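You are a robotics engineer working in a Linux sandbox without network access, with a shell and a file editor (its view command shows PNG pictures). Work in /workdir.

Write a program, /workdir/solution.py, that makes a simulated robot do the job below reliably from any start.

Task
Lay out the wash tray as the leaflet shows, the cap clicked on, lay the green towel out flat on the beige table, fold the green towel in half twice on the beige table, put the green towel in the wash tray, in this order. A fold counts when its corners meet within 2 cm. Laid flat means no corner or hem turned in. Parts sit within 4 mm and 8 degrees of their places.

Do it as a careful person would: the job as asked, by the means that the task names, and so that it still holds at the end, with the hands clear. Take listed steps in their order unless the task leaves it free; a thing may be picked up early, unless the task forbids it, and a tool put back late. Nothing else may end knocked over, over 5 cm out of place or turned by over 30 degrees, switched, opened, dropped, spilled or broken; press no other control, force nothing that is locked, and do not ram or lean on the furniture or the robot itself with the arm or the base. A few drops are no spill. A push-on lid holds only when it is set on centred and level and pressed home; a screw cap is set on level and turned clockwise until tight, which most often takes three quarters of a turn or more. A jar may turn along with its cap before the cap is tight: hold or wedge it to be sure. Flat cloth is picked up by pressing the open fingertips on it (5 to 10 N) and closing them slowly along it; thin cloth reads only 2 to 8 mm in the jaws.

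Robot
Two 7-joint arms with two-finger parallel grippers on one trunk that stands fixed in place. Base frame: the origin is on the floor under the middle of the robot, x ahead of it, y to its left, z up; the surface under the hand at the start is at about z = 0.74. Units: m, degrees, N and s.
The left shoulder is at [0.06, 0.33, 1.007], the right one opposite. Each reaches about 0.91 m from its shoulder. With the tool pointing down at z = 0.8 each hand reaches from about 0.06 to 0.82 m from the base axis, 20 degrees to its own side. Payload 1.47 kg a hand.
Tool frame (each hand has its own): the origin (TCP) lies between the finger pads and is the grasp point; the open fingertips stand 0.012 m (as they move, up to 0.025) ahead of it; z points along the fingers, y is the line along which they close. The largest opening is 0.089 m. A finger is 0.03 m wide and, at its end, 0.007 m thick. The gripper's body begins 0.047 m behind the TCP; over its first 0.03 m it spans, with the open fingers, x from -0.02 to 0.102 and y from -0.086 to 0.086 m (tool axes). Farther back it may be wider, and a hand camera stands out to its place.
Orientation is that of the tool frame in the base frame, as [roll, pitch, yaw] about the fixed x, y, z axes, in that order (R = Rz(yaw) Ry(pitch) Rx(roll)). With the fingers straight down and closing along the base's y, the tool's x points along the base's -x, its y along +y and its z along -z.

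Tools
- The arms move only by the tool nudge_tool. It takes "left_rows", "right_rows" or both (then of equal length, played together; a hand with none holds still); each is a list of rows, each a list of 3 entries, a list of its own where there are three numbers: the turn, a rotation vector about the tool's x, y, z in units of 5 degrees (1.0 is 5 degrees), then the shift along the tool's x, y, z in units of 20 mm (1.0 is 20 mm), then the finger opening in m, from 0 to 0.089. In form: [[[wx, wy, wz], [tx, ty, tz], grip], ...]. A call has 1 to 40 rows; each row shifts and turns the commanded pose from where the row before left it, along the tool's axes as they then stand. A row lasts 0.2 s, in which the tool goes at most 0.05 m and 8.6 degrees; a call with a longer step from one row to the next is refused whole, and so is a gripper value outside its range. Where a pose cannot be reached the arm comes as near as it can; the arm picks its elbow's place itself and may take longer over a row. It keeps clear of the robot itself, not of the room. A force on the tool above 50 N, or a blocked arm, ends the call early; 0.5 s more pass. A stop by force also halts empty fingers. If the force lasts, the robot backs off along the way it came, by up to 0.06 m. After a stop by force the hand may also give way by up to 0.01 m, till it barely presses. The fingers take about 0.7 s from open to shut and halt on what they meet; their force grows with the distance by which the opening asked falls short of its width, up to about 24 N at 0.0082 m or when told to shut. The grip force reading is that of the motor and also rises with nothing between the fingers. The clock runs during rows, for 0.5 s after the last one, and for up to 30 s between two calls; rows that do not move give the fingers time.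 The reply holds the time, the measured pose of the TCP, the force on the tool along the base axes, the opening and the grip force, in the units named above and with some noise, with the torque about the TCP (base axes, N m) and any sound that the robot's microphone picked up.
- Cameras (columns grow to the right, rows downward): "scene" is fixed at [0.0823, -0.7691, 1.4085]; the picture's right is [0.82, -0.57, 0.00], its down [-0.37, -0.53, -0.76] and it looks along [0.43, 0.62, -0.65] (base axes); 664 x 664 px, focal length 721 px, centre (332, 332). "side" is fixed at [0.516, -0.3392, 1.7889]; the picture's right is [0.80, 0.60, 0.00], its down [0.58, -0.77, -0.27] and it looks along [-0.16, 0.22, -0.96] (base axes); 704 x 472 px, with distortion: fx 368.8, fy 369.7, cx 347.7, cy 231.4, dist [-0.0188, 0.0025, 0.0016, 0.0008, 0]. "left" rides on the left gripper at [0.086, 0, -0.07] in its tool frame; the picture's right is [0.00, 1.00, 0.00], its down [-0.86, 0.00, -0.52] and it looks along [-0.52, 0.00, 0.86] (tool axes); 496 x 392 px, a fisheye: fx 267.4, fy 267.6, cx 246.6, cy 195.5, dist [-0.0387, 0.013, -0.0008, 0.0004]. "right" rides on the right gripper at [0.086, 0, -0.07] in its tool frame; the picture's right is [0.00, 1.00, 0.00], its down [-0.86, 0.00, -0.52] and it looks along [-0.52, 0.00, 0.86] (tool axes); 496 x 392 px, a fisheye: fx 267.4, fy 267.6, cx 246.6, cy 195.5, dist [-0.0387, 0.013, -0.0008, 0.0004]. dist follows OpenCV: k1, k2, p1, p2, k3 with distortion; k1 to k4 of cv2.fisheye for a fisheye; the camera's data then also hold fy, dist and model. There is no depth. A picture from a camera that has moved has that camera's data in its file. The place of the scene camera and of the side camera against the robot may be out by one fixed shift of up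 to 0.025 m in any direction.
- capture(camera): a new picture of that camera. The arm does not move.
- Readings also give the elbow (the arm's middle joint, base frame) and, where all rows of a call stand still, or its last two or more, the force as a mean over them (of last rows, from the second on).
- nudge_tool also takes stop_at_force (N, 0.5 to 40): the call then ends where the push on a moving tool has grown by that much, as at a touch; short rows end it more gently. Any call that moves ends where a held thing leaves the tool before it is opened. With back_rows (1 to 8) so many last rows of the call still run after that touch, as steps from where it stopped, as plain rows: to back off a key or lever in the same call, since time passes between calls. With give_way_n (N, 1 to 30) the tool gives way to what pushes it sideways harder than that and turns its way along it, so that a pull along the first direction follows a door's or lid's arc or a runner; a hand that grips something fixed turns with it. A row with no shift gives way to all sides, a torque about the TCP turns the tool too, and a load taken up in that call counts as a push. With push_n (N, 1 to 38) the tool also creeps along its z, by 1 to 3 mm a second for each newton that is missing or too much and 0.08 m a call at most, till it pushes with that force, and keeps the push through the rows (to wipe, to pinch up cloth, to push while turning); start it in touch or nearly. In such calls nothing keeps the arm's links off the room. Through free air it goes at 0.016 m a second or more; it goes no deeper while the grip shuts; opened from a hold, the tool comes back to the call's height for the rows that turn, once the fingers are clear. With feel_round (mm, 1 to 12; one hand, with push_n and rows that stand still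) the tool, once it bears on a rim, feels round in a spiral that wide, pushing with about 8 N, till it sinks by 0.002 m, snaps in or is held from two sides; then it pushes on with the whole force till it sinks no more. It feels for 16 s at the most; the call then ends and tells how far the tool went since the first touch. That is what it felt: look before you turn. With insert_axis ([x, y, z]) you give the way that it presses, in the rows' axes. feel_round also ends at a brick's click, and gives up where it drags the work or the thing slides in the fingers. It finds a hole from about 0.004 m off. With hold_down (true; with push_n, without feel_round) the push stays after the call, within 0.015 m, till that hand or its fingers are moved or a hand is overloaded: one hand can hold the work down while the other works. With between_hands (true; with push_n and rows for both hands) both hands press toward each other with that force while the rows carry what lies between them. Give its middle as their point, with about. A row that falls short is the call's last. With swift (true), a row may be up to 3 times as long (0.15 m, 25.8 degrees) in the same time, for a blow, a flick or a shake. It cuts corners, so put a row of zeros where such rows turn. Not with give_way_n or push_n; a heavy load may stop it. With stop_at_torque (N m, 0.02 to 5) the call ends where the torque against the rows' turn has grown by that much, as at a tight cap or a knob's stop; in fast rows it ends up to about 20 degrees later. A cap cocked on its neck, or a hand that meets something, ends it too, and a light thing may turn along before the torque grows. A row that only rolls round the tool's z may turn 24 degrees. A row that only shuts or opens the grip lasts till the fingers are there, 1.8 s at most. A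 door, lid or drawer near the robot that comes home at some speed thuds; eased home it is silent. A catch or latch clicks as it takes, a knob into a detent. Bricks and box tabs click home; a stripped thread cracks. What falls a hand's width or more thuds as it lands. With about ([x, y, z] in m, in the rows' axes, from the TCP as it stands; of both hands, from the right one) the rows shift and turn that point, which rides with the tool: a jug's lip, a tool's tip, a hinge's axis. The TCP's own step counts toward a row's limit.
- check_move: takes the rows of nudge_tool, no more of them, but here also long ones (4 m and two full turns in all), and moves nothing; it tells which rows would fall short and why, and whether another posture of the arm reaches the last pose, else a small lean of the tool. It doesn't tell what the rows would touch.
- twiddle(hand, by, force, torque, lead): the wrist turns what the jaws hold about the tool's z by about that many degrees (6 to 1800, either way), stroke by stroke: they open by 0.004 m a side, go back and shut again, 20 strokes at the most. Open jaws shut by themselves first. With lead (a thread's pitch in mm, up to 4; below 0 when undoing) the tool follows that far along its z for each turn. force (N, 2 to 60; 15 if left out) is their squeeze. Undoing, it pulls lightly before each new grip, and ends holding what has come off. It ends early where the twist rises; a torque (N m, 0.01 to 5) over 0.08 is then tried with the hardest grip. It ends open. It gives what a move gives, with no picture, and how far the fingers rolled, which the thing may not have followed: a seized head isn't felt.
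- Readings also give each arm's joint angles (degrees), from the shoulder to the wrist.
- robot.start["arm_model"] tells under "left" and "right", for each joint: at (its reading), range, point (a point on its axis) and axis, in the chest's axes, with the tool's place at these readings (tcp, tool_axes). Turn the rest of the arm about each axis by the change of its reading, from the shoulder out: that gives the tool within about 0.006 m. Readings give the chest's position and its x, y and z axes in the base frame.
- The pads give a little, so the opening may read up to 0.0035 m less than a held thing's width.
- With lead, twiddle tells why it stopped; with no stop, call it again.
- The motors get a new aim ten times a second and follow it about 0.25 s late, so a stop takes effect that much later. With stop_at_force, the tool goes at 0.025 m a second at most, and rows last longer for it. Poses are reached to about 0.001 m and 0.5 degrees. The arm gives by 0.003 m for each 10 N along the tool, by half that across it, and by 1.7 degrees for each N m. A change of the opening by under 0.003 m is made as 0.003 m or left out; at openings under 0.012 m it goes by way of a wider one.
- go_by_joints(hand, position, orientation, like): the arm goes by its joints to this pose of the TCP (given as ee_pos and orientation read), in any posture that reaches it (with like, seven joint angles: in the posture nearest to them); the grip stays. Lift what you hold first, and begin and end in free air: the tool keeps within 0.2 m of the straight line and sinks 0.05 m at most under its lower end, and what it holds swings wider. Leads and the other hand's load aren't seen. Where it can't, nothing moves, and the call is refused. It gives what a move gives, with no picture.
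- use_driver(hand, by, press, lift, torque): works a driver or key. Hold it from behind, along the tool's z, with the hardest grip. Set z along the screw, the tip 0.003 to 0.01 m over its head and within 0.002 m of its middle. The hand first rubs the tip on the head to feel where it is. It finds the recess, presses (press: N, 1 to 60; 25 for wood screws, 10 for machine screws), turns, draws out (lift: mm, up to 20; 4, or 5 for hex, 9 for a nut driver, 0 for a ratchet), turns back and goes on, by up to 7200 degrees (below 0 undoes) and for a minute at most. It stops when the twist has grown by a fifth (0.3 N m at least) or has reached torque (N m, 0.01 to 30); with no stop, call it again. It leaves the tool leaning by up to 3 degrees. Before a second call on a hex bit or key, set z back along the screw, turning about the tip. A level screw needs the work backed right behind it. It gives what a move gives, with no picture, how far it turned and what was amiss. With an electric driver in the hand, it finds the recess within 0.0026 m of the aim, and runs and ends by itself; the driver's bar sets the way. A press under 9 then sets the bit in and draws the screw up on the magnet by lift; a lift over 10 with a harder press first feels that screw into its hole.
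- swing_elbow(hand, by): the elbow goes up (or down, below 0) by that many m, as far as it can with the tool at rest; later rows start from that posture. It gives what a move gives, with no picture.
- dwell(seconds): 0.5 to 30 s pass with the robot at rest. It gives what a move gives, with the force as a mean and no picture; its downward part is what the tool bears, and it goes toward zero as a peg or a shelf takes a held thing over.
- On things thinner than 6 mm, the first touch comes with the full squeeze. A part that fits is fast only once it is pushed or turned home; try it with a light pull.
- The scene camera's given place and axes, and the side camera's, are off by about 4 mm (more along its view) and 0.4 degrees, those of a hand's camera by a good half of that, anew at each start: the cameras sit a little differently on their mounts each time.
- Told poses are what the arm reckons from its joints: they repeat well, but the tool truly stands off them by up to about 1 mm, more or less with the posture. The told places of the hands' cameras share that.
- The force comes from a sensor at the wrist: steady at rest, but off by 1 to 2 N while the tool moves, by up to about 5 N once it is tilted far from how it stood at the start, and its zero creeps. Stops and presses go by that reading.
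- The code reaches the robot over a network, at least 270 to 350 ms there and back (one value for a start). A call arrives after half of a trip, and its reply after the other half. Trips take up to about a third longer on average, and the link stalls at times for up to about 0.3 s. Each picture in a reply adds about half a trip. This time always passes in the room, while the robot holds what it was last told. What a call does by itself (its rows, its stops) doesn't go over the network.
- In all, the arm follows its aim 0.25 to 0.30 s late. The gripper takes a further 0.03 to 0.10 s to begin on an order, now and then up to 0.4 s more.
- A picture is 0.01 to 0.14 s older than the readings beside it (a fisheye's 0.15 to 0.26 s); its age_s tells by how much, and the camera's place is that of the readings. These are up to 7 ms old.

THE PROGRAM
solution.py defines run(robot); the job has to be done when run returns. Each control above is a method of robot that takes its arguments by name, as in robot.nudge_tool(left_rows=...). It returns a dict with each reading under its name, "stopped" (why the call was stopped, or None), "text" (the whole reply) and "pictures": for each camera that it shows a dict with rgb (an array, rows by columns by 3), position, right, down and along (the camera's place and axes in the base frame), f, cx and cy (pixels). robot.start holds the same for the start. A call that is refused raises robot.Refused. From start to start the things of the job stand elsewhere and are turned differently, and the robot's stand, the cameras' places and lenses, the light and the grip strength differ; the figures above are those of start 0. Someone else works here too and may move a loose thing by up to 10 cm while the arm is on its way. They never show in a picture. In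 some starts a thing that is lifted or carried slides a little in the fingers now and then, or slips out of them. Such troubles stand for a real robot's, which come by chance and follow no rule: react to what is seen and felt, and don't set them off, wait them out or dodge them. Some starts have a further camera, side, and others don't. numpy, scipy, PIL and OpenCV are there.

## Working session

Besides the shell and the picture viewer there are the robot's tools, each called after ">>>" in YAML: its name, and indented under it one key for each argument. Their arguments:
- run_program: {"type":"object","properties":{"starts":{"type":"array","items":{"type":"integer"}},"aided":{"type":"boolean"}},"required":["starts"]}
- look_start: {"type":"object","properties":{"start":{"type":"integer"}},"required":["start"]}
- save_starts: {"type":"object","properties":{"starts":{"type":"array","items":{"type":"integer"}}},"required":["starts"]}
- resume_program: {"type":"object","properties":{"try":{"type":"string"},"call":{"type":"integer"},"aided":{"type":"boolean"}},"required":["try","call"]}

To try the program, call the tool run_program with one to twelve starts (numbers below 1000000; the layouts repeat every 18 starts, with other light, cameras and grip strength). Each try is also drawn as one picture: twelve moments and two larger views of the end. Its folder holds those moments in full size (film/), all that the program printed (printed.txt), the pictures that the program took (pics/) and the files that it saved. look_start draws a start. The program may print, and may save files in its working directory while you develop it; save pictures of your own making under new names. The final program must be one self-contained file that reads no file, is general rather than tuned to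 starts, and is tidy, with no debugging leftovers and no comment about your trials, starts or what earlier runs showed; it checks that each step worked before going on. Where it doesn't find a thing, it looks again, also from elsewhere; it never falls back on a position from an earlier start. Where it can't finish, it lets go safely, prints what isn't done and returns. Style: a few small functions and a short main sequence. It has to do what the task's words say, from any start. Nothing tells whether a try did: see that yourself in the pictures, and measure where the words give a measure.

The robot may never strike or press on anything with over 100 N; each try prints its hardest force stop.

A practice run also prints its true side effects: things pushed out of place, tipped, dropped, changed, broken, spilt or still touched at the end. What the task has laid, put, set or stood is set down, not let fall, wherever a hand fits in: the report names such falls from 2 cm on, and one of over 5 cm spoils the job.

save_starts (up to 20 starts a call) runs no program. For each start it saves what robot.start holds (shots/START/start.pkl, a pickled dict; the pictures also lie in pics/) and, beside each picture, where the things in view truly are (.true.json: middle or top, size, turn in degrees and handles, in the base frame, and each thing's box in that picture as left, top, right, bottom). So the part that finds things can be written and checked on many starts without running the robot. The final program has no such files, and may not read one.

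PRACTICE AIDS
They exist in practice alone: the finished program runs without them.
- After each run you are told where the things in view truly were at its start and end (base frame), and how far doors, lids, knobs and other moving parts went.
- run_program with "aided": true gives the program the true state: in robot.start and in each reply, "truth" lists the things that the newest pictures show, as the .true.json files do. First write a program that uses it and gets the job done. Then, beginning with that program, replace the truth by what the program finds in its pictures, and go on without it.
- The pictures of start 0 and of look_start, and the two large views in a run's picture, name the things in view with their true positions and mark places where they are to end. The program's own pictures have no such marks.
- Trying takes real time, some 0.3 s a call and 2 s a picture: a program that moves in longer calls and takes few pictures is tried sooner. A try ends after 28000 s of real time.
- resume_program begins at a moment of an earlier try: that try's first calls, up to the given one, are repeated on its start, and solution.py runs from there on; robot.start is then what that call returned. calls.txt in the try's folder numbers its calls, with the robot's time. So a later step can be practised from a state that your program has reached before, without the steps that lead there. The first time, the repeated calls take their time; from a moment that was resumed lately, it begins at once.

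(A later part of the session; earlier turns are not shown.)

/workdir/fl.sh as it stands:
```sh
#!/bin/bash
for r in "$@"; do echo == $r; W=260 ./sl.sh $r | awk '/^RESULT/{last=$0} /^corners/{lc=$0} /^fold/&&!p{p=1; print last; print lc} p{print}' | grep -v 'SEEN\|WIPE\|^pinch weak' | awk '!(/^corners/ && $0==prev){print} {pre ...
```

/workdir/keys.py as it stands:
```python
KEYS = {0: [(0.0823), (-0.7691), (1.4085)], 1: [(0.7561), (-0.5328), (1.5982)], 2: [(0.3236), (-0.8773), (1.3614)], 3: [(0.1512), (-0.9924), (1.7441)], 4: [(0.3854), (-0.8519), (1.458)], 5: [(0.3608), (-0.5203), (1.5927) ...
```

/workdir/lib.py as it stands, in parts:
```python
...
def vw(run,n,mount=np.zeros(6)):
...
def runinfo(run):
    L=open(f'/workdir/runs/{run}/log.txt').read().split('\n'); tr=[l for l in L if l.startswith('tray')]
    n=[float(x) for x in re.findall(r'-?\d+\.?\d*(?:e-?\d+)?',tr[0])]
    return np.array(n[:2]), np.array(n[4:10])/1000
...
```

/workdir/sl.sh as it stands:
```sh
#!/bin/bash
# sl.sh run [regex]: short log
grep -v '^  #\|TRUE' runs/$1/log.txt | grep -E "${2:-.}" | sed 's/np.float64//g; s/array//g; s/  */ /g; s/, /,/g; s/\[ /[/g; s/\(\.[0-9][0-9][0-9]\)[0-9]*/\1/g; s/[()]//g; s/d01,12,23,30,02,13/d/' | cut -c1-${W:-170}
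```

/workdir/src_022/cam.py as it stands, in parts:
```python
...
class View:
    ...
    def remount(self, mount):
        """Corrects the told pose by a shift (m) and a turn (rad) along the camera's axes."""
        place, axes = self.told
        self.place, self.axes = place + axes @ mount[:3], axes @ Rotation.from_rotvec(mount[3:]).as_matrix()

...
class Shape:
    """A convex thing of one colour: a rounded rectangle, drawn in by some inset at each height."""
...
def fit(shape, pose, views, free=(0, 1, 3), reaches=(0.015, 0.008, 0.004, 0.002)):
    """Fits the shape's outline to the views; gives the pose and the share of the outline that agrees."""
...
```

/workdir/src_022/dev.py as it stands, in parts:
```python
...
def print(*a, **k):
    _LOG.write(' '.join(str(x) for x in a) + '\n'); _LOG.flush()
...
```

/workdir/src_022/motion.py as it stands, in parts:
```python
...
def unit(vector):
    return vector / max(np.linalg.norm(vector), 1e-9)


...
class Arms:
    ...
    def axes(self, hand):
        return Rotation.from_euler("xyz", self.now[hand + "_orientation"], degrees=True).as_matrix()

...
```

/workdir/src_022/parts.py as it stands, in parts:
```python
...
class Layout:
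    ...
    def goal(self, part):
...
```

View /workdir/v/a.png

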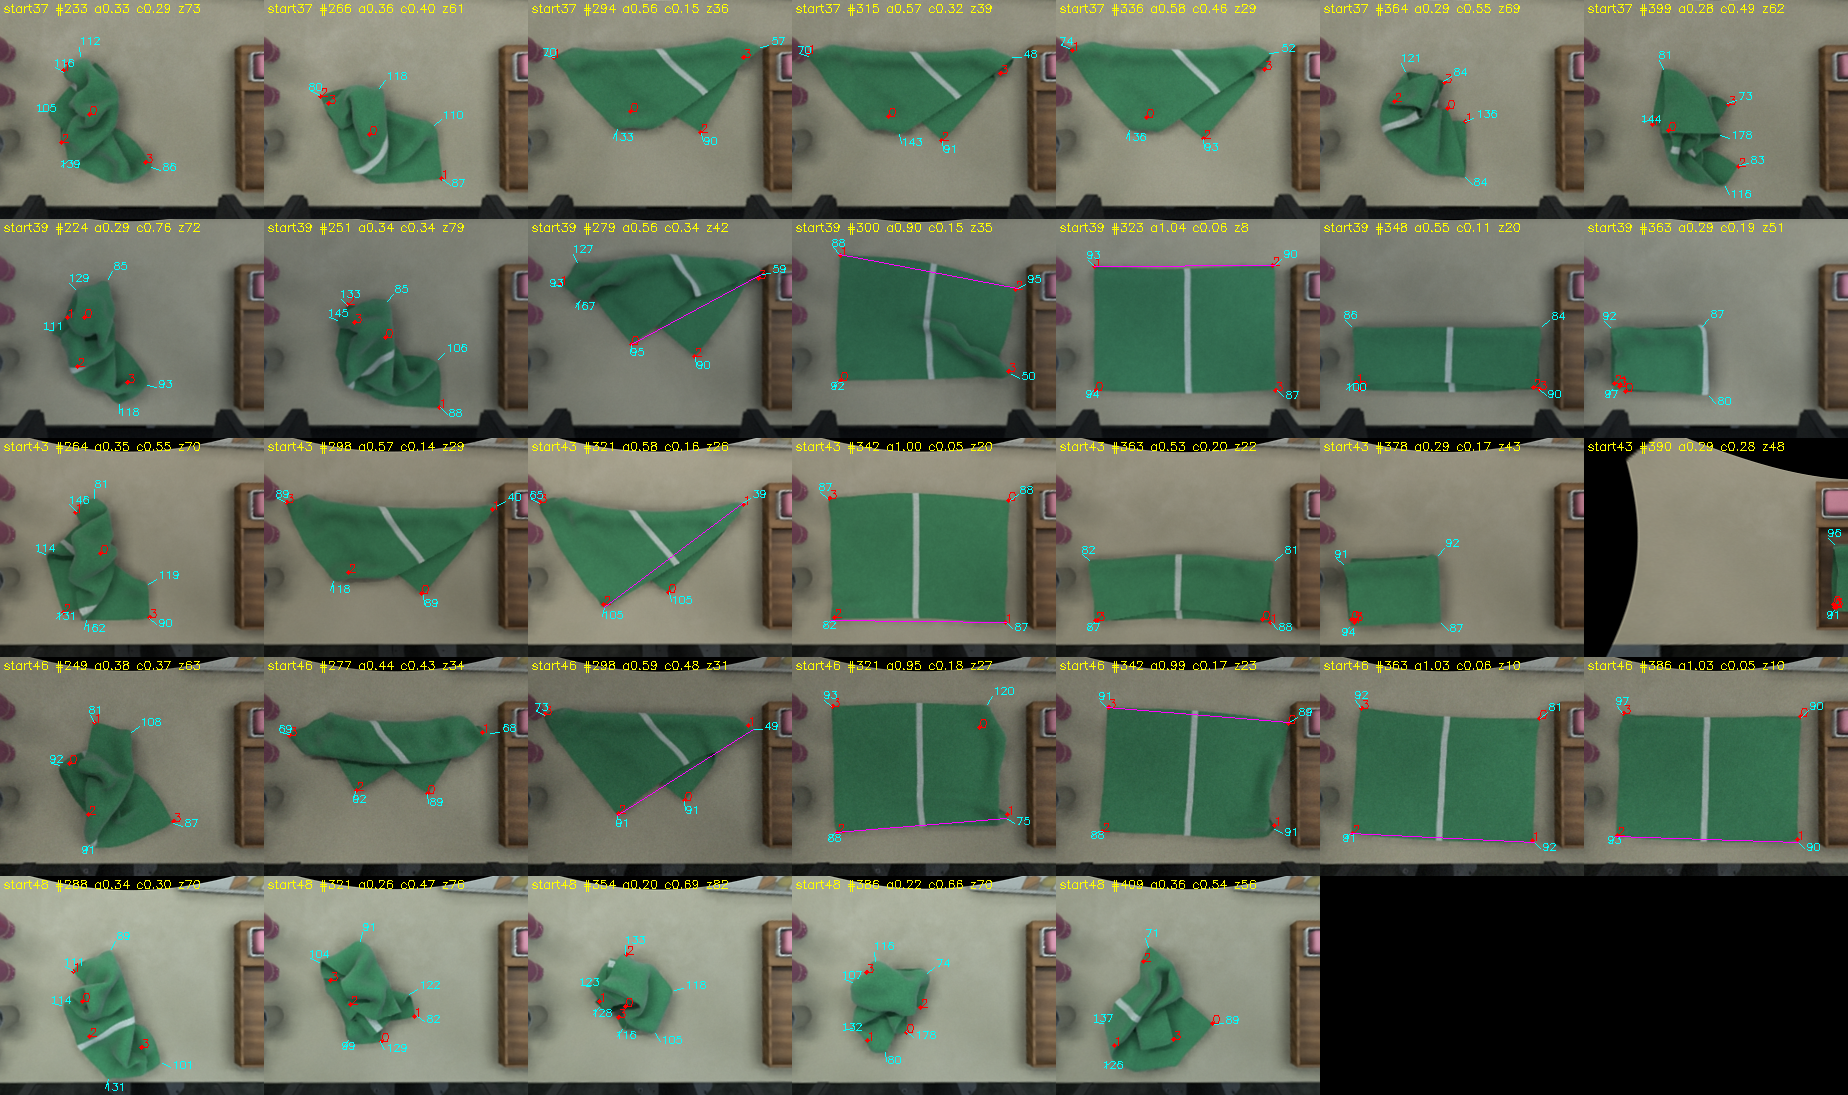

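```bash
cd /workdir; for r in 018_start10 019_start27 022_start33; do echo == $r; grep -A7 'def lay_path' runs/$r/solution.py | tail -6; grep -A4 'def lift_path' runs/$r/solution.py | tail -3;  grep -n 'path\[:1\]\|path\[1:\]\|follow(path' runs/$r/solution.py | head -3; done; grep -h '^lay ' runs/018*/log.txt runs/019*/log.txt | awk '{print $2,substr($3,1,5),$4}' | sort | uniq -c | sort -rn | head
```

```text
== 018_start10
        return [abreast(np.array([self.near + 0.135 + way * (run - 0.17), self.middle]), 90, width, height, yaws)
                for run, height in ((0, hang + 0.075), (0.045, hang + 0.005), (0.17, hang - 0.10), (hang - 0.005, 0.068), (hang + 0.02, 0.04), (hang + 0.04, 0.03))]

    def stretch(self):
        """Draws the hands apart till the cloth between them is taut; gives their distance."""
        bench = self.bench
        middle, between = (ends["left"] + ends["right"])[:2] / 2, (ends["left"] - ends["right"])[:2]
        top, line, width = np.array([self.near + 0.135 - 0.11 * way, self.middle]), bearing(between), np.linalg.norm(between)
        return [abreast(middle + share * (top - middle), line + share * wrap(90 - line), width, height, yaws)
1091:                    if self.holds(SIDE) and bench.follow(path[:1]) and bench.follow(path[1:], speed=TUNE.get("lay", 0.2)):
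== 019_start27
        y = self.middle + np.clip(0.5 * (width - 0.35), 0, 0.01)
        return [abreast(np.array([self.near + 0.135 + way * (0.095 - left), y]), 90, width, height, yaws) for left, height in (
            (0.26 + swing, 0.305), (0.22 + 0.8 * swing, 0.275), (0.14 + 0.35 * swing, 0.21), (0.08, 0.125), (0.025, 0.055), (0, 0.032))]

    def stretch(self):
        """Draws the hands apart till the cloth between them is taut; gives their distance."""
        middle, between = (ends["left"] + ends["right"])[:2] / 2, (ends["left"] - ends["right"])[:2]
        top, line, width = np.array([self.near + 0.135 - 0.11 * way, self.middle]), bearing(between), np.linalg.norm(between)
        return [abreast(middle + share * (top - middle), line + share * wrap(90 - line), width, height, yaws)
1111:                    if self.holds(SIDE) and bench.follow(path[:1], speed=0.1) and bench.follow(path[1:], speed=TUNE.get("lay", 0.18)):
== 022_start33
        y = self.middle + np.clip(0.5 * (width - 0.356), 0, 0.007)
        return [abreast(np.array([self.near + 0.135 + way * (0.095 - left), y]), 90, width, height, yaws) for left, height in (
            (0.26 + swing, 0.305), (0.22 + 0.8 * swing, 0.275), (0.14 + 0.35 * swing, 0.21), (0.08, 0.125), (0.025, 0.055), (0, 0.032))]

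    def stretch(self):
        """Draws the hands apart till the cloth between them is taut; gives their distance."""
        middle, between = (ends["left"] + ends["right"])[:2] / 2, (ends["left"] - ends["right"])[:2]
        top, line, width = np.array([self.near + 0.135 - 0.11 * way, self.middle]), bearing(between), np.linalg.norm(between)
        return [abreast(middle + share * (top - middle), line + share * wrap(90 - line), width, height, yaws)
1125:                    if self.holds(SIDE) and bench.follow(path[:1], speed=0.1) and bench.follow(path[1:], speed=TUNE.get("lay", 0.18)):
     10 1 0.39 
      3 1 0.372 0.06
      3 -1 0.39 
      2 1.0 0.39 
      1 1.0 0.380 
      1 1.0 0.369 
      1 1.0 0.358 0.06
      1 1.0 0.350 
      1 1.0 0.349 
      1 1.0 0.348 0.06
```

```bash
cd /workdir; cat > t18.py <<'E'
import sys,re,json,numpy as np
# corners through each diagonal lay
for run in sys.argv[1:]:
    L=open(f'runs/{run}/log.txt').read().split('\n'); tr=[l for l in L if l.startswith('tray')]
    o=np.array([float(x) for x in re.findall(r'-?\d+\.?\d*(?:e-?\d+)?',tr[0])][:2]+[0.74])
    for i,l in enumerate(L):
        if l.startswith('span') and float(l.split()[1])>0.385:
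            print(run,l[:10],L[i+1][:14])
            back=[k for k in range(i) if 'TRUE towel' in L[k]][-1]
            k=i; out=[back]
            while not L[k].startswith('RESULT') and k<len(L)-1 and len(out)<4:
                if 'TRUE towel' in L[k]: out.append(k)
                k+=1
            for k in out:
                C=np.array(json.loads(re.search(r'\[\[.*?\]\]',L[k]).group(0)))
                print('     ',re.search(r'#\d+',L[k-1]).group(0) if '#' in L[k-1] else '',((C-o)*1000).round().astype(int).tolist())
E
python3 t18.py 023_start37 023_start43 023_start46 018_start10 022_start33
```

```text
023_start37 span 0.421 lay 1 0.416101
      #286 [[-75, 427, 128], [-69, 611, 311], [-64, 286, 117], [-82, 156, 290]]
      #287 [[-198, 435, 110], [-183, 616, 296], [-184, 290, 101], [-196, 166, 277]]
      #288 [[16, 436, 3], [138, 594, 25], [-33, 285, 3], [126, 190, 11]]
      #289 [[16, 436, 3], [135, 606, 3], [-29, 282, 3], [127, 190, 32]]
023_start37 span 0.437 lay 1.0 0.4328
      #307 [[-72, 443, 142], [-96, 643, 312], [-71, 325, 123], [-85, 174, 310]]
      #308 [[-200, 451, 123], [-211, 648, 298], [-200, 332, 105], [-200, 183, 295]]
      #309 [[5, 449, 4], [115, 618, 31], [-48, 331, 3], [120, 214, 23]]
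      #310 [[5, 449, 4], [144, 626, 3], [-48, 332, 3], [96, 210, 28]]
023_start37 span 0.410 lay 1.0 0.4059
      #328 [[-66, 457, 128], [-97, 637, 324], [-76, 332, 127], [-81, 173, 273]]
      #329 [[-190, 465, 108], [-213, 643, 308], [-205, 339, 109], [-196, 183, 257]]
      #330 [[2, 463, 5], [126, 627, 45], [-43, 338, 3], [107, 200, 3]]
      #331 [[2, 463, 5], [150, 625, 18], [-43, 338, 3], [96, 202, 4]]
023_start43 span 0.459 lay 1 0.454501
      #290 [[-97, 303, 120], [-116, 114, 306], [-94, 457, 125], [-108, 630, 319]]
      #291 [[-229, 305, 94], [-231, 130, 291], [-223, 468, 98], [-224, 629, 305]]
      #292 [[-81, 307, 3], [87, 167, 17], [-35, 475, 3], [96, 593, 35]]
      #293 [[-82, 314, 3], [101, 178, 15], [-35, 475, 3], [92, 606, 3]]
023_start43 span 0.451 lay 1.0 0.4460
      #313 [[-106, 348, 135], [-110, 136, 300], [-122, 474, 113], [-79, 638, 302]]
      #314 [[-231, 354, 116], [-225, 147, 286], [-244, 483, 94], [-194, 641, 288]]
      #315 [[-79, 353, 3], [96, 184, 15], [-104, 495, 20], [111, 625, 25]]
      #316 [[-79, 353, 3], [111, 190, 5], [-104, 495, 20], [120, 631, 3]]
023_start46 span 0.448 lay 1 0.443806
      #269 [[-87, 301, 131], [-104, 125, 277], [-103, 444, 128], [-112, 637, 312]]
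      #270 [[-220, 306, 113], [-221, 135, 262], [-222, 452, 108], [-227, 641, 297]]
      #271 [[-38, 301, 3], [96, 179, 2], [-33, 458, 9], [94, 604, 26]]
      #272 [[-38, 301, 3], [96, 180, 3], [-33, 458, 9], [88, 602, 3]]
023_start46 span 0.412 lay 1.0 0.4079
      #290 [[-126, 314, 141], [-103, 146, 292], [-134, 447, 112], [-97, 629, 251]]
      #291 [[-242, 320, 125], [-217, 156, 279], [-254, 456, 97], [-211, 635, 239]]
      #292 [[-54, 317, 3], [103, 174, 8], [-82, 465, 9], [96, 623, 3]]
      #293 [[-54, 317, 3], [111, 178, 3], [-83, 464, 9], [93, 623, 3]]
018_start10 span 0.458 lay 1 0.39
      #249 [[-164, 310, 129], [-106, 128, 300], [-129, 446, 141], [-110, 640, 314]]
      #250 [[-245, 308, 65], [-167, 161, 254], [-182, 454, 53], [-171, 606, 270]]
      #251 [[-127, 298, 3], [75, 161, 11], [-122, 458, 15], [71, 606, 27]]
      #252 [[-128, 300, 4], [70, 157, 12], [-123, 456, 15], [77, 604, 11]]
022_start33 span 0.456 lay 1 0.372 0.
      #299 [[-98, 306, 112], [-73, 119, 302], [-79, 458, 127], [-70, 639, 303]]
      #300 [[-233, 308, 68], [-188, 169, 288], [-166, 479, 69], [-185, 606, 288]]
      #301 [[-87, 300, 3], [135, 168, 16], [-80, 473, 12], [136, 605, 17]]
      #302 [[-89, 303, 5], [121, 177, 14], [-82, 470, 12], [121, 599, 18]]
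```

```bash
cd /workdir; cat > t19.py <<'E'
import sys,re,json,glob,numpy as np
for f in sorted(glob.glob('runs/01[3-9]*/log.txt')+glob.glob('runs/02*/log.txt')):
    L=open(f).read().split('\n'); cap=bot=None; seen=None; state=0; out=''
    for i,l in enumerate(L):
        m=re.match(r'\s+TRUE (white push cap|yellow lotion bottle) (\[.*?\])',l)
        if m:
            p=np.array(json.loads(m.group(2)))
            if 'cap' in m.group(1): cap=p
            else: bot=p
        if l.startswith('plan'): state = l.startswith('plan cap') and '0.102' in l; goal=re.findall(r'array\(\[(.*?)\]',l); out=''
        if state and l.startswith('spot cap'): seen=np.array([float(x) for x in re.findall(r'-?\d+\.\d*',l)][:2])
        if state and l.startswith('inhand') and not out: out='%s pick-err %s'%(f[5:16],((seen-cap[:2])*1000).round(1)); g=np.array([float(x) for x in goal[0].split(',')][:2]); out+=' bottle-err %s'%((g-bot[:2])*1000).round(1)
        if state and out and "'stop_at_force': 4" in l:
            c=cap
            if 'TRUE white push cap' in L[i+1]: c=np.array(json.loads(re.search(r'\[.*?\]',L[i+1]).group(0)))
            out+=' off %s z%.0f'%(((c-bot)[:2]*1000).round(0),c[2]*1000)
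        if state and out and 'push_n' in l: out+=' %s%s'%('F' if 'feel' in l else re.search(r"push_n': (\d+)",l).group(1), '!' if 'snap' in l else '')+':%.0f'%(1000*float(re.search(r'r \[(.*?)\]',l).group(1).split(',')[2])-870)
        if state and out and (l.startswith(('RESULT','plan','tray')) or 'go_by' in l): print(out); state=0; out=''
E
python3 t19.py 2>&1 | cut -c1-170 | awk '!/023_start41/ || !n++'
```

```text
018_start0/ pick-err [-0.5 -0.2] bottle-err [-0.3 -0.4] off [0. 0.] z854 10!:1
018_start1/ pick-err [-1.1  0.7] bottle-err [-0.5 -0.6] off [2. 0.] z882 10!:1
018_start10 pick-err [-1.4  1.3] bottle-err [-0.2  1.4]
018_start10 pick-err [0.7 2.5] bottle-err [-0.2  1.4] off [3. 0.] z865 8:1 10!:0
018_start13 pick-err [-1.4  0.9] bottle-err [0.4 0.2] off [2. 1.] z882 10!:1
018_start5/ pick-err [0.3 1.7] bottle-err [-0.4  0.4] off [1. 1.] z882 10!:1
018_start7/ pick-err [1.3 0.9] bottle-err [-0.6  1.1] off [2. 2.] z865 8:2 10!:1
019_start20 pick-err [-0.9  0.6] bottle-err [ 0.2 -0.6] off [1. 0.] z854 10!:0
019_start23 pick-err [0.1 1. ] bottle-err [0.2 0.6] off [1. 0.] z882 10!:0
019_start24 pick-err [-1.8 -0.7] bottle-err [-1.4 -0.8] off [2. 0.] z883 10!:0
019_start26 pick-err [0.7 2.6] bottle-err [0.7 1.2] off [4. 1.] z864 8:3 10:2 14!:1
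019_start27 pick-err [-0.4  0.9] bottle-err [-0.6  1. ] off [2. 1.] z882 10!:1
022_start29 pick-err [-1.2  0.4] bottle-err [1.1 0.1] off [2. 0.] z881 10!:1
022_start33 pick-err [1.3 0.5] bottle-err [ 0.  -0.9] off [0. 1.] z883 10!:-0
022_start35 pick-err [-1.3  0.8] bottle-err [0.1 0.8] off [0. 1.] z882 10!:1
022_start38 pick-err [-2.8  0. ] bottle-err [-1.2  0.4] off [1. 0.] z882 10!:1
022_start40 pick-err [-1.3  0.2] bottle-err [-0.4 -0.6] off [1. 0.] z881 10!:2
022_start44 pick-err [-1.6  0.2] bottle-err [-0.5  1.4] off [0. 1.] z854 10!:1
023_start37 pick-err [0.9 2.1] bottle-err [0.1 0.4] off [3. 0.] z865 8:2 10:2 14!:1
023_start39 pick-err [0.2 0.5] bottle-err [ 0.1 -0.4] off [1. 0.] z882 10!:0
023_start41 pick-err [1.9 0.7] bottle-err [0.4 0.3] off [3. 1.] z865 8:14 F:13 10:13 14:10 18:6 23:3 29:2 off [-18. 295.] z759
023_start43 pick-err [0.9 0.7] bottle-err [-1.1  1.3] off [0. 1.] z882 10:1 14!:0
023_start46 pick-err [ 1.3 -0.4] bottle-err [0.3 1. ] off [2. 1.] z884 10!:1
023_start48 pick-err [-1.5  0.6] bottle-err [-0.3  0.8] off [2. 1.] z882 10!:1
```

```bash
cd /workdir; cat > t20.py <<'E'
import sys,re,json,glob,numpy as np
num=lambda s:np.array([float(x) for x in re.findall(r'-?\d+\.\d*(?:e-?\d+)?',s)])
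for f in sorted(glob.glob('runs/01[3-9]*/log.txt')+glob.glob('runs/02*/log.txt')):
    L=open(f).read().split('\n'); cap=bot=None; state=0; k=0
    for i,l in enumerate(L):
        m=re.match(r'\s+TRUE (white push cap|yellow lotion bottle) (\[.*?\])',l)
        if m:
            p=np.array(json.loads(m.group(2)))
            if 'cap' in m.group(1): cap=p
            else: bot=p
        if l.startswith('plan'): state = l.startswith('plan cap') and '0.102' in l; goal=re.findall(r'array\(\[(.*?)\]',l); k=0
        if state and l.startswith('inhand'):
            k+=1; v=num(l)
            if k==1: out='%s pick yaw %4.0f inhand %s'%(f[5:16],v[3],((cap[:2]-v[:2])*1000).round(1))
            if k==2: out+=' | place yaw %4.0f inhand %s'%(v[3],((cap[:2]-v[:2])*1000).round(1))
        if state and k==2 and "'stop_at_force': 4" in l:
            g=num(goal[0]); t=num(re.search(r'r \[(.*?)\]',l).group(1)); t0=num(re.search(r'r \[(.*?)\]',[x for x in L[:i] if 'nudge' in x][-1]).group(1))
            print(out,'tcp-goal',((t0-g[:3])[:2]*1000).round(1),((t-g[:3])[:2]*1000).round(1),'goal-bot',((g[:2]-bot[:2])*1000).round(1)); state=0
            if '023_start41' in f: break
E
python3 t20.py 2>&1 | cut -c1-170
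```

```text
018_start0/ pick yaw   81 inhand [0.6 0.3] | place yaw -179 inhand [0.5 0.3] tcp-goal [ 0.  -0.4] [0.5 0.1] goal-bot [-0.3 -0.4]
018_start1/ pick yaw  150 inhand [ 1.  -0.2] | place yaw  179 inhand [1.8 0.7] tcp-goal [ 0.2 -0.1] [-0.3  0.3] goal-bot [-0.5 -0.6]
018_start10 pick yaw   84 inhand [-0.6 -3. ] | place yaw  176 inhand [ 2.3 -1.2] tcp-goal [ 0.1 -0.4] [ 0.4 -0.5] goal-bot [-0.2  1.4]
018_start13 pick yaw  170 inhand [ 1.7 -1. ] | place yaw -179 inhand [2. 0.] tcp-goal [0.4 0.5] [0.6 0. ] goal-bot [0.4 0.2]
018_start5/ pick yaw   56 inhand [-0.6 -1.2] | place yaw -177 inhand [ 1.2 -0.2] tcp-goal [0.1 0.6] [ 0.3 -0.5] goal-bot [-0.4  0.4]
018_start7/ pick yaw   38 inhand [-1.5 -0.9] | place yaw -179 inhand [2.3 0.7] tcp-goal [-0.5 -0.2] [ 1.  -0.1] goal-bot [-0.6  1.1]
019_start20 pick yaw -199 inhand [ 0.6 -0.4] | place yaw -180 inhand [0.7 0.5] tcp-goal [ 1.2 -0.1] [0.5 0.4] goal-bot [ 0.2 -0.6]
019_start23 pick yaw   28 inhand [ 0.1 -0.7] | place yaw -179 inhand [ 0.7 -0.9] tcp-goal [ 0.5 -0.5] [-0.2  0.2] goal-bot [0.2 0.6]
019_start24 pick yaw  150 inhand [2.  0.1] | place yaw  176 inhand [3.4 0.1] tcp-goal [0.  0.7] [ 0.8 -0.1] goal-bot [-1.4 -0.8]
019_start26 pick yaw   72 inhand [-0.8 -2.5] | place yaw  176 inhand [ 2.2 -0.1] tcp-goal [0.5 0.6] [1.  0.2] goal-bot [0.7 1.2]
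019_start27 pick yaw  129 inhand [ 0.6 -0.9] | place yaw  180 inhand [2.1 0.3] tcp-goal [0.4 0.1] [-0.1 -0.1] goal-bot [-0.6  1. ]
022_start29 pick yaw  163 inhand [ 0.7 -0.5] | place yaw -179 inhand [1.1 0.2] tcp-goal [ 0.  -0.3] [0.6 0.2] goal-bot [1.1 0.1]
022_start33 pick yaw   -0 inhand [-1.1 -0.4] | place yaw -179 inhand [0.8 0.8] tcp-goal [-0.3  0.5] [ 0.2 -0.6] goal-bot [ 0.  -0.9]
022_start35 pick yaw  152 inhand [0.6 0. ] | place yaw  180 inhand [0.8 0.2] tcp-goal [-0.3  0.5] [0.6 0.1] goal-bot [0.1 0.8]
022_start38 pick yaw -199 inhand [2.7 0.1] | place yaw -180 inhand [2.2 0.1] tcp-goal [ 0.7 -0.1] [0.3 0. ] goal-bot [-1.2  0.4]
022_start40 pick yaw  166 inhand [ 1.3 -0.7] | place yaw -180 inhand [ 1.5 -0.1] tcp-goal [0.4 0.2] [0.  0.4] goal-bot [-0.4 -0.6]
022_start44 pick yaw -205 inhand [ 1.4 -0.1] | place yaw -180 inhand [ 0.6 -0.2] tcp-goal [-0.2  0.1] [-0.2 -0.3] goal-bot [-0.5  1.4]
023_start37 pick yaw   62 inhand [-0.7 -1.6] | place yaw  180 inhand [2.1 0. ] tcp-goal [0.6 0.6] [0.9 0.2] goal-bot [0.1 0.4]
023_start39 pick yaw  120 inhand [ 0.4 -0.4] | place yaw  177 inhand [ 1.  -0.3] tcp-goal [-0.2  0.7] [0.3 0.2] goal-bot [ 0.1 -0.4]
023_start41 pick yaw   10 inhand [-1.5 -0.2] | place yaw -176 inhand [1.7 0.6] tcp-goal [0.1 0. ] [0.9 0.6] goal-bot [0.4 0.3]
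023_start43 pick yaw    7 inhand [-0.6 -0.4] | place yaw  180 inhand [ 1.5 -0.9] tcp-goal [0. 0.] [0.5 0.3] goal-bot [-1.1  1.3]
023_start46 pick yaw   -1 inhand [-1.   0.2] | place yaw  179 inhand [ 1.7 -0.2] tcp-goal [ 0.4 -0.6] [ 0.4 -0.3] goal-bot [0.3 1. ]
023_start48 pick yaw  170 inhand [ 1.7 -0.4] | place yaw -179 inhand [ 2.4 -0.9] tcp-goal [ 0.6 -0.4] [ 0.4 -0.9] goal-bot [-0.3  0.8]
```

```bash
cd /workdir; cat > t21.py <<'E'
exec(open('lib.py').read())
data=[]
for f in sorted(glob.glob('runs/018*/log.txt')+glob.glob('runs/019*/log.txt')+glob.glob('runs/02[23]*/log.txt')):
    run=f.split('/')[1]; L=open(f).read().split('\n'); origin,mount=runinfo(run); state=0
    for l in L:
        m=re.match(r'  #(\d+) capture (left|right)',l)
        if m: n=int(m.group(1))
        if l.startswith('plan'): state=l.startswith('plan cap') and '0.102' in l; last=None
        if state and l.startswith('spot cap'): last=n
        if state and l.startswith('inhand'):
            v=vw(run,last); v.remount(mount); data.append((run,v,np.array(v.truth['white push cap']['centre']))); break
for prof in ([(0,0),(0.021,0),(0.023,0.002)],[(0.002,0),(0.021,0),(0.023,0.002)],[(0.004,0),(0.021,0),(0.023,0.002)],[(0,0),(0.023,0)],[(0.002,0),(0.023,0)],[(0.002,0),(0.024,0)]):
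    S=Shape("white grey",0.033,0.033,0.0165,prof); E=[]
    for run,v,c in data:
        p,a=fit(S,np.r_[c[:2]+0.001,0,0],[v]); d=unit((v.axes[:,2]*[1,1,0])[:2]); E.append([(p[:2]-c[:2])@d*1000,(p[:2]-c[:2])@[-d[1],d[0]]*1000,a])
    E=np.array(E); print(prof,E.mean(0).round(2),E.std(0).round(2))
E
python3 t21.py
```

```text
[(0, 0), (0.021, 0), (0.023, 0.002)] [1.32 0.47 0.91] [0.76 0.59 0.09]
[(0.002, 0), (0.021, 0), (0.023, 0.002)] [1.13 0.46 0.94] [0.75 0.61 0.07]
[(0.004, 0), (0.021, 0), (0.023, 0.002)] [0.96 0.46 0.94] [0.75 0.62 0.06]
[(0, 0), (0.023, 0)] [0.28 0.52 0.73] [1.31 0.69 0.11]
[(0.002, 0), (0.023, 0)] [0.03 0.42 0.83] [1.04 0.63 0.12]
[(0.002, 0), (0.024, 0)] [0.15 0.59 0.72] [1.36 0.8  0.12]
```

```bash
cd /workdir; sed -i 's/^for prof in .*/for prof in ([(0.002,0),(0.0225,0),(0.0245,0.002)],[(0.003,0),(0.022,0),(0.024,0.002)],[(0.003,0),(0.022,0),(0.023,0.001)],[(0.003,0),(0.023,0),(0.025,0.002)]):/' t21.py; python3 t21.py; ./fl.sh 023_start39 023_start43 023_start46
```

```text
[(0.002, 0), (0.0225, 0), (0.0245, 0.002)] [0.25 0.45 0.88] [0.89 0.61 0.11]
[(0.003, 0), (0.022, 0), (0.024, 0.002)] [0.42 0.45 0.92] [0.77 0.6  0.09]
[(0.003, 0), (0.022, 0), (0.023, 0.001)] [0.42 0.45 0.92] [0.77 0.6  0.09]
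[(0.003, 0), (0.023, 0), (0.025, 0.002)] [-0.07  0.43  0.88] [0.9  0.64 0.12]
== 023_start39
R 1783 [[-117,574],[155,575],[157,183],[-117,178]] z [3,4,3,3]
corners 0 0 [[0.273,0.274],[0.403,0.399],1.038] [94,3,86,4,91,3,91,3]
fold {'right': 0,-91,'left': 15,88}
pinch right 0.046 0.004 22 0.028
pinch left 0.046 0.006 9.7 0.027
 PINCHED [[-113,574,3],[117,575,8],[118,184,6],[-115,178,3]] top 23 {'l': [116,549,28],'r': [119,200,29]}
 ARC [[-116,573,3],[-63,582,22],[-70,188,21],[-115,179,3]] top 37 {'l': [-64,557,42],'r': [-69,205,44]}
R 1965 [[-116,573],[-101,581],[-111,190],[-115,178]] z [3,16,12,3]
corners 1 0 [[0.126,0.133],[0.408,0.414],0.550] [98,8,83,6,92,0,81,8]
fold {'left': 50,-1.033}
pinch left 0.052 0.008 14 0.030
 PINCHED [[-116,567,3],[-101,575,15],[-109,214,38],[-95,187,3]] top 39 {'l': [-52,217,30]}
 ARC [[-119,571,3],[-103,579,15],[-99,564,62],[-99,524,27]] top 67 {'l': [-46,545,56]}
R 2052 [[-119,570],[-104,580],[-103,593],[-109,582]] z [3,9,13,31]
corners 2 0 [[0.136,0.153],[0.214,0.209],0.293] [99,4,89,5,86,2,93,5]
stow 0,-181
pinch right 0.072 0.015 15 0.034
 PINCHED [[-118,574,3],[-102,584,8],[-102,597,12],[-107,586,29]] top 53 {'r': [-48,447,34]}
R 2150 [[-121,123],[-112,100],[-113,115],[-122,103]] z [9,15,17,34]
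corners 2 0 [[0.138,0.146],[0.195,0.171],0.257] [88,5,91,8,85,3,86,7]
IN BAY False
END real 2157
== 023_start43
R 1773 [[122,184],[-146,191],[-135,567],[128,578]] z [6,5,20,3]
corners 0 -1 [[0.267,0.268],[0.388,0.402],1.005] [82,4,87,6,84,3,92,3]
fold {'right': 0,-92,'left': 30,87}
pinch right 0.046 0.004 27 0.028
pinch left 0.046 0.004 28 0.028
 PINCHED [[82,187,2],[-147,191,5],[-132,574,18],[107,571,3]] top 19 {'l': [87,544,29],'r': [83,202,29]}
 ARC [[-97,199,18],[-148,191,5],[-138,570,19],[-60,575,14]] top 33 {'l': [-81,547,44],'r': [-98,214,44]}
R 1896 [[-139,205],[-145,189],[-142,573],[-141,569]] z [22,4,8,13]
corners 1 0 [[0.138,0.136],[0.388,0.414],0.525] [88,2,83,6,89,0,82,5]
fold {'left': 3.244,-180}
pinch left 0.052 0.007 16 0.030
 PINCHED [[-140,224,32],[-130,194,5],[-141,574,8],[-141,569,13]] top 35 {'l': [-84,223,30]}
 ARC [[-138,555,54],[-137,517,35],[-141,578,8],[-141,574,13]] top 60 {'l': [-84,542,56]}
R 1992 [[-139,590],[-146,584],[-142,585],[-141,581]] z [15,18,3,9]
corners 2 3 [[0.143,0.152],[0.203,0.210],0.292] [96,5,93,6,86,6,90,5]
stow 0,-177
pinch right 0.072 0.018 23 0.035
 PINCHED [[-134,596,15],[-141,590,18],[-137,591,3],[-136,587,9]] top 52 {'r': [-73,455,36]}
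R 2086 [[-106,111],[-113,105],[-112,110],[-111,106]] z [22,26,11,16]
corners 2 0 [[0.138,0.143],[0.191,0.186],0.263] [91,7,96,0,86,4,92,4]
in bay -0.120 0.024 -0.085 0.114
IN BAY True
END real 2096
== 023_start46
R 2045 [[126,185],[-145,192],[-136,587],[134,574]] z [3,9,4,3]
corners 0 -1 [[0.271,0.275 ],[0.403,0.395],1.031] [88,5,98,1,92,3,86,5]
fold {'right': 0,-94,'left': 15,85}
pinch right 0.046 0.004 27 0.028
pinch left 0.046 0.006 15 0.028
 PINCHED [[85,188,6],[-141,190,9],[-137,586,4],[96,576,6]] top 20 {'l': [93,550,29],'r': [87,205,29]}
 ARC [[-99,202,22],[-141,191,9],[-143,586,4],[-86,594,21]] top 36 {'l': [-90,568,43],'r': [-98,219,44]}
R 2199 [[-137,204],[-141,191],[-143,586],[-127,598]] z [21,9,4,17]
corners 1 0 [[0.13 ,0.140],[0.417,0.415 ],0.551] [105,2,89,5,91,2,81,5]
fold {'left': 18,-180}
pinch left 0.052 0.007 28 0.030
 PINCHED [[-134,239,41],[-123,200,3],[-143,582,4],[-128,594,17]] top 41 {'l': [-78,229,30]}
 ARC [[-126,580,61],[-126,538,28],[-143,586,4],[-129,598,14]] top 63 {'l': [-73,560,55]}
R 2281 [[-131,610],[-136,598],[-143,586],[-129,598]] z [12,21,3,8]
corners 2 -1 [[0.130,0.145],[0.216,0.210],0.295] [97,8,88,3,79,7,94,5]
stow 0,-183
pinch right 0.072 0.016 21 0.034
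 PINCHED [[-125,617,12],[-130,605,20],[-138,594,3],[-124,605,8]] top 49 {'r': [-75,464,34]}
R 2377 [[-110,116],[-119,102],[-123,94],[-109,102]] z [18,26,9,14]
corners 2 0 [[0.125,0.150],[0.212,0.192],0.270] [100,7,95,3,76,6,89,4]
in bay -0.124 0.021 -0.091 0.120
IN BAY True
END real 2384
```

```bash
cd /workdir; ls; ls src; wc -l src/*; cat mk.sh; cat final.py; cat ef.py
```

```text
__pycache__
base.py
bases.py
build.sh
e1.py
e2.py
e3.py
ea.py
eb.py
ec.py
ef.py
eg.py
eh.py
fake.py
final.py
fl.sh
hang.py
keys.py
lg.sh
lib.py
m.py
mk.sh
mkbases.py
mkstate.py
mkx.sh
mont.py
mv.py
o1.py
o2.py
o3.py
pics
reach.py
runs
shots
sl.sh
smoke.sh
solution.py
src
src_017
src_022
start0
state.py
summ.py
summ2.py
t1.py
t10.py
t11.py
t12.py
t13.py
t14.py
t15.py
t16.py
t17.py
t18.py
t19.py
t2.py
t20.py
t21.py
t3.py
t4.py
t5.py
t6.py
t7.py
t8.py
tails.py
tails2.py
tl.py
tl.sh
tw.py
v
cam.py
dev.py
head.py
main.py
motion.py
outline.py
parts.py
room.py
shapes.py
towel.py
towel_old.py
  191 src/cam.py
   38 src/dev.py
   22 src/head.py
   11 src/main.py
  160 src/motion.py
  107 src/outline.py
  297 src/parts.py
  161 src/room.py
    8 src/shapes.py
  397 src/towel.py
  200 src/towel_old.py
 1592 total
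#!/bin/bash
cd /workdir; ./build.sh src/{head,motion,cam,shapes,room,parts,outline,towel,main,dev}.py keys.py tw.py ${1:-ef.py}
"""Builds the final solution.py from src/, without the development aids."""
import re, subprocess
text = ''.join(open(f'/workdir/src/{f}.py').read() for f in 'head motion cam shapes room parts outline towel main'.split())
text = '\n'.join(l for l in text.split('\n') if not re.match(r'\s*(note|tell|report)\(', l))
while 'TUNE.get(' in text:
    a = text.index('TUNE.get('); i = a + 9; depth = 0; comma = None
    while depth or text[i] != ')':
        depth += (text[i] in '([{') - (text[i] in ')]}')
        if text[i] == ',' and not depth and comma is None: comma = i
        i += 1
    text = text[:a] + text[comma + 1:i].strip() + text[i + 1:]
text = re.sub(r'\n{4,}', '\n\n\n', text).rstrip() + '\n'
open('/workdir/solution.py', 'w').write(text)
compile(text, 'solution.py', 'exec'); print(len(text.split('\n')), 'lines')

VARIANTS = {}
_run = run
def run(robot):
    import traceback
    key = min(KEYS, key=lambda k: np.linalg.norm(np.array(KEYS[k]) - robot.start['pictures']['scene']['position']))
    TUNE.update(dict(attempts=2)); TUNE.update(VARIANTS.get(key, {})); print(key, TUNE)
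    _m = Bench.measure_tray
    def m(b): _m(b); print('tray', b.tray, b.mount['right'] * 1000)
    Bench.measure_tray = m
    _o = Towel.overlook
    def o(t):
        if time.time() - _T0 > TUNE.get("limit", 2700): raise Failed('dev time limit')
        return _o(t)
    Towel.overlook = o
    _b = Towel.in_bay
    def bay(t): print('IN BAY', _b(t)); snap(t.bench); return True
    Towel.in_bay = bay
    try: _run(Spy(robot))
    except Exception: print(traceback.format_exc())
    print('END real %d' % (time.time() - _T0))
```

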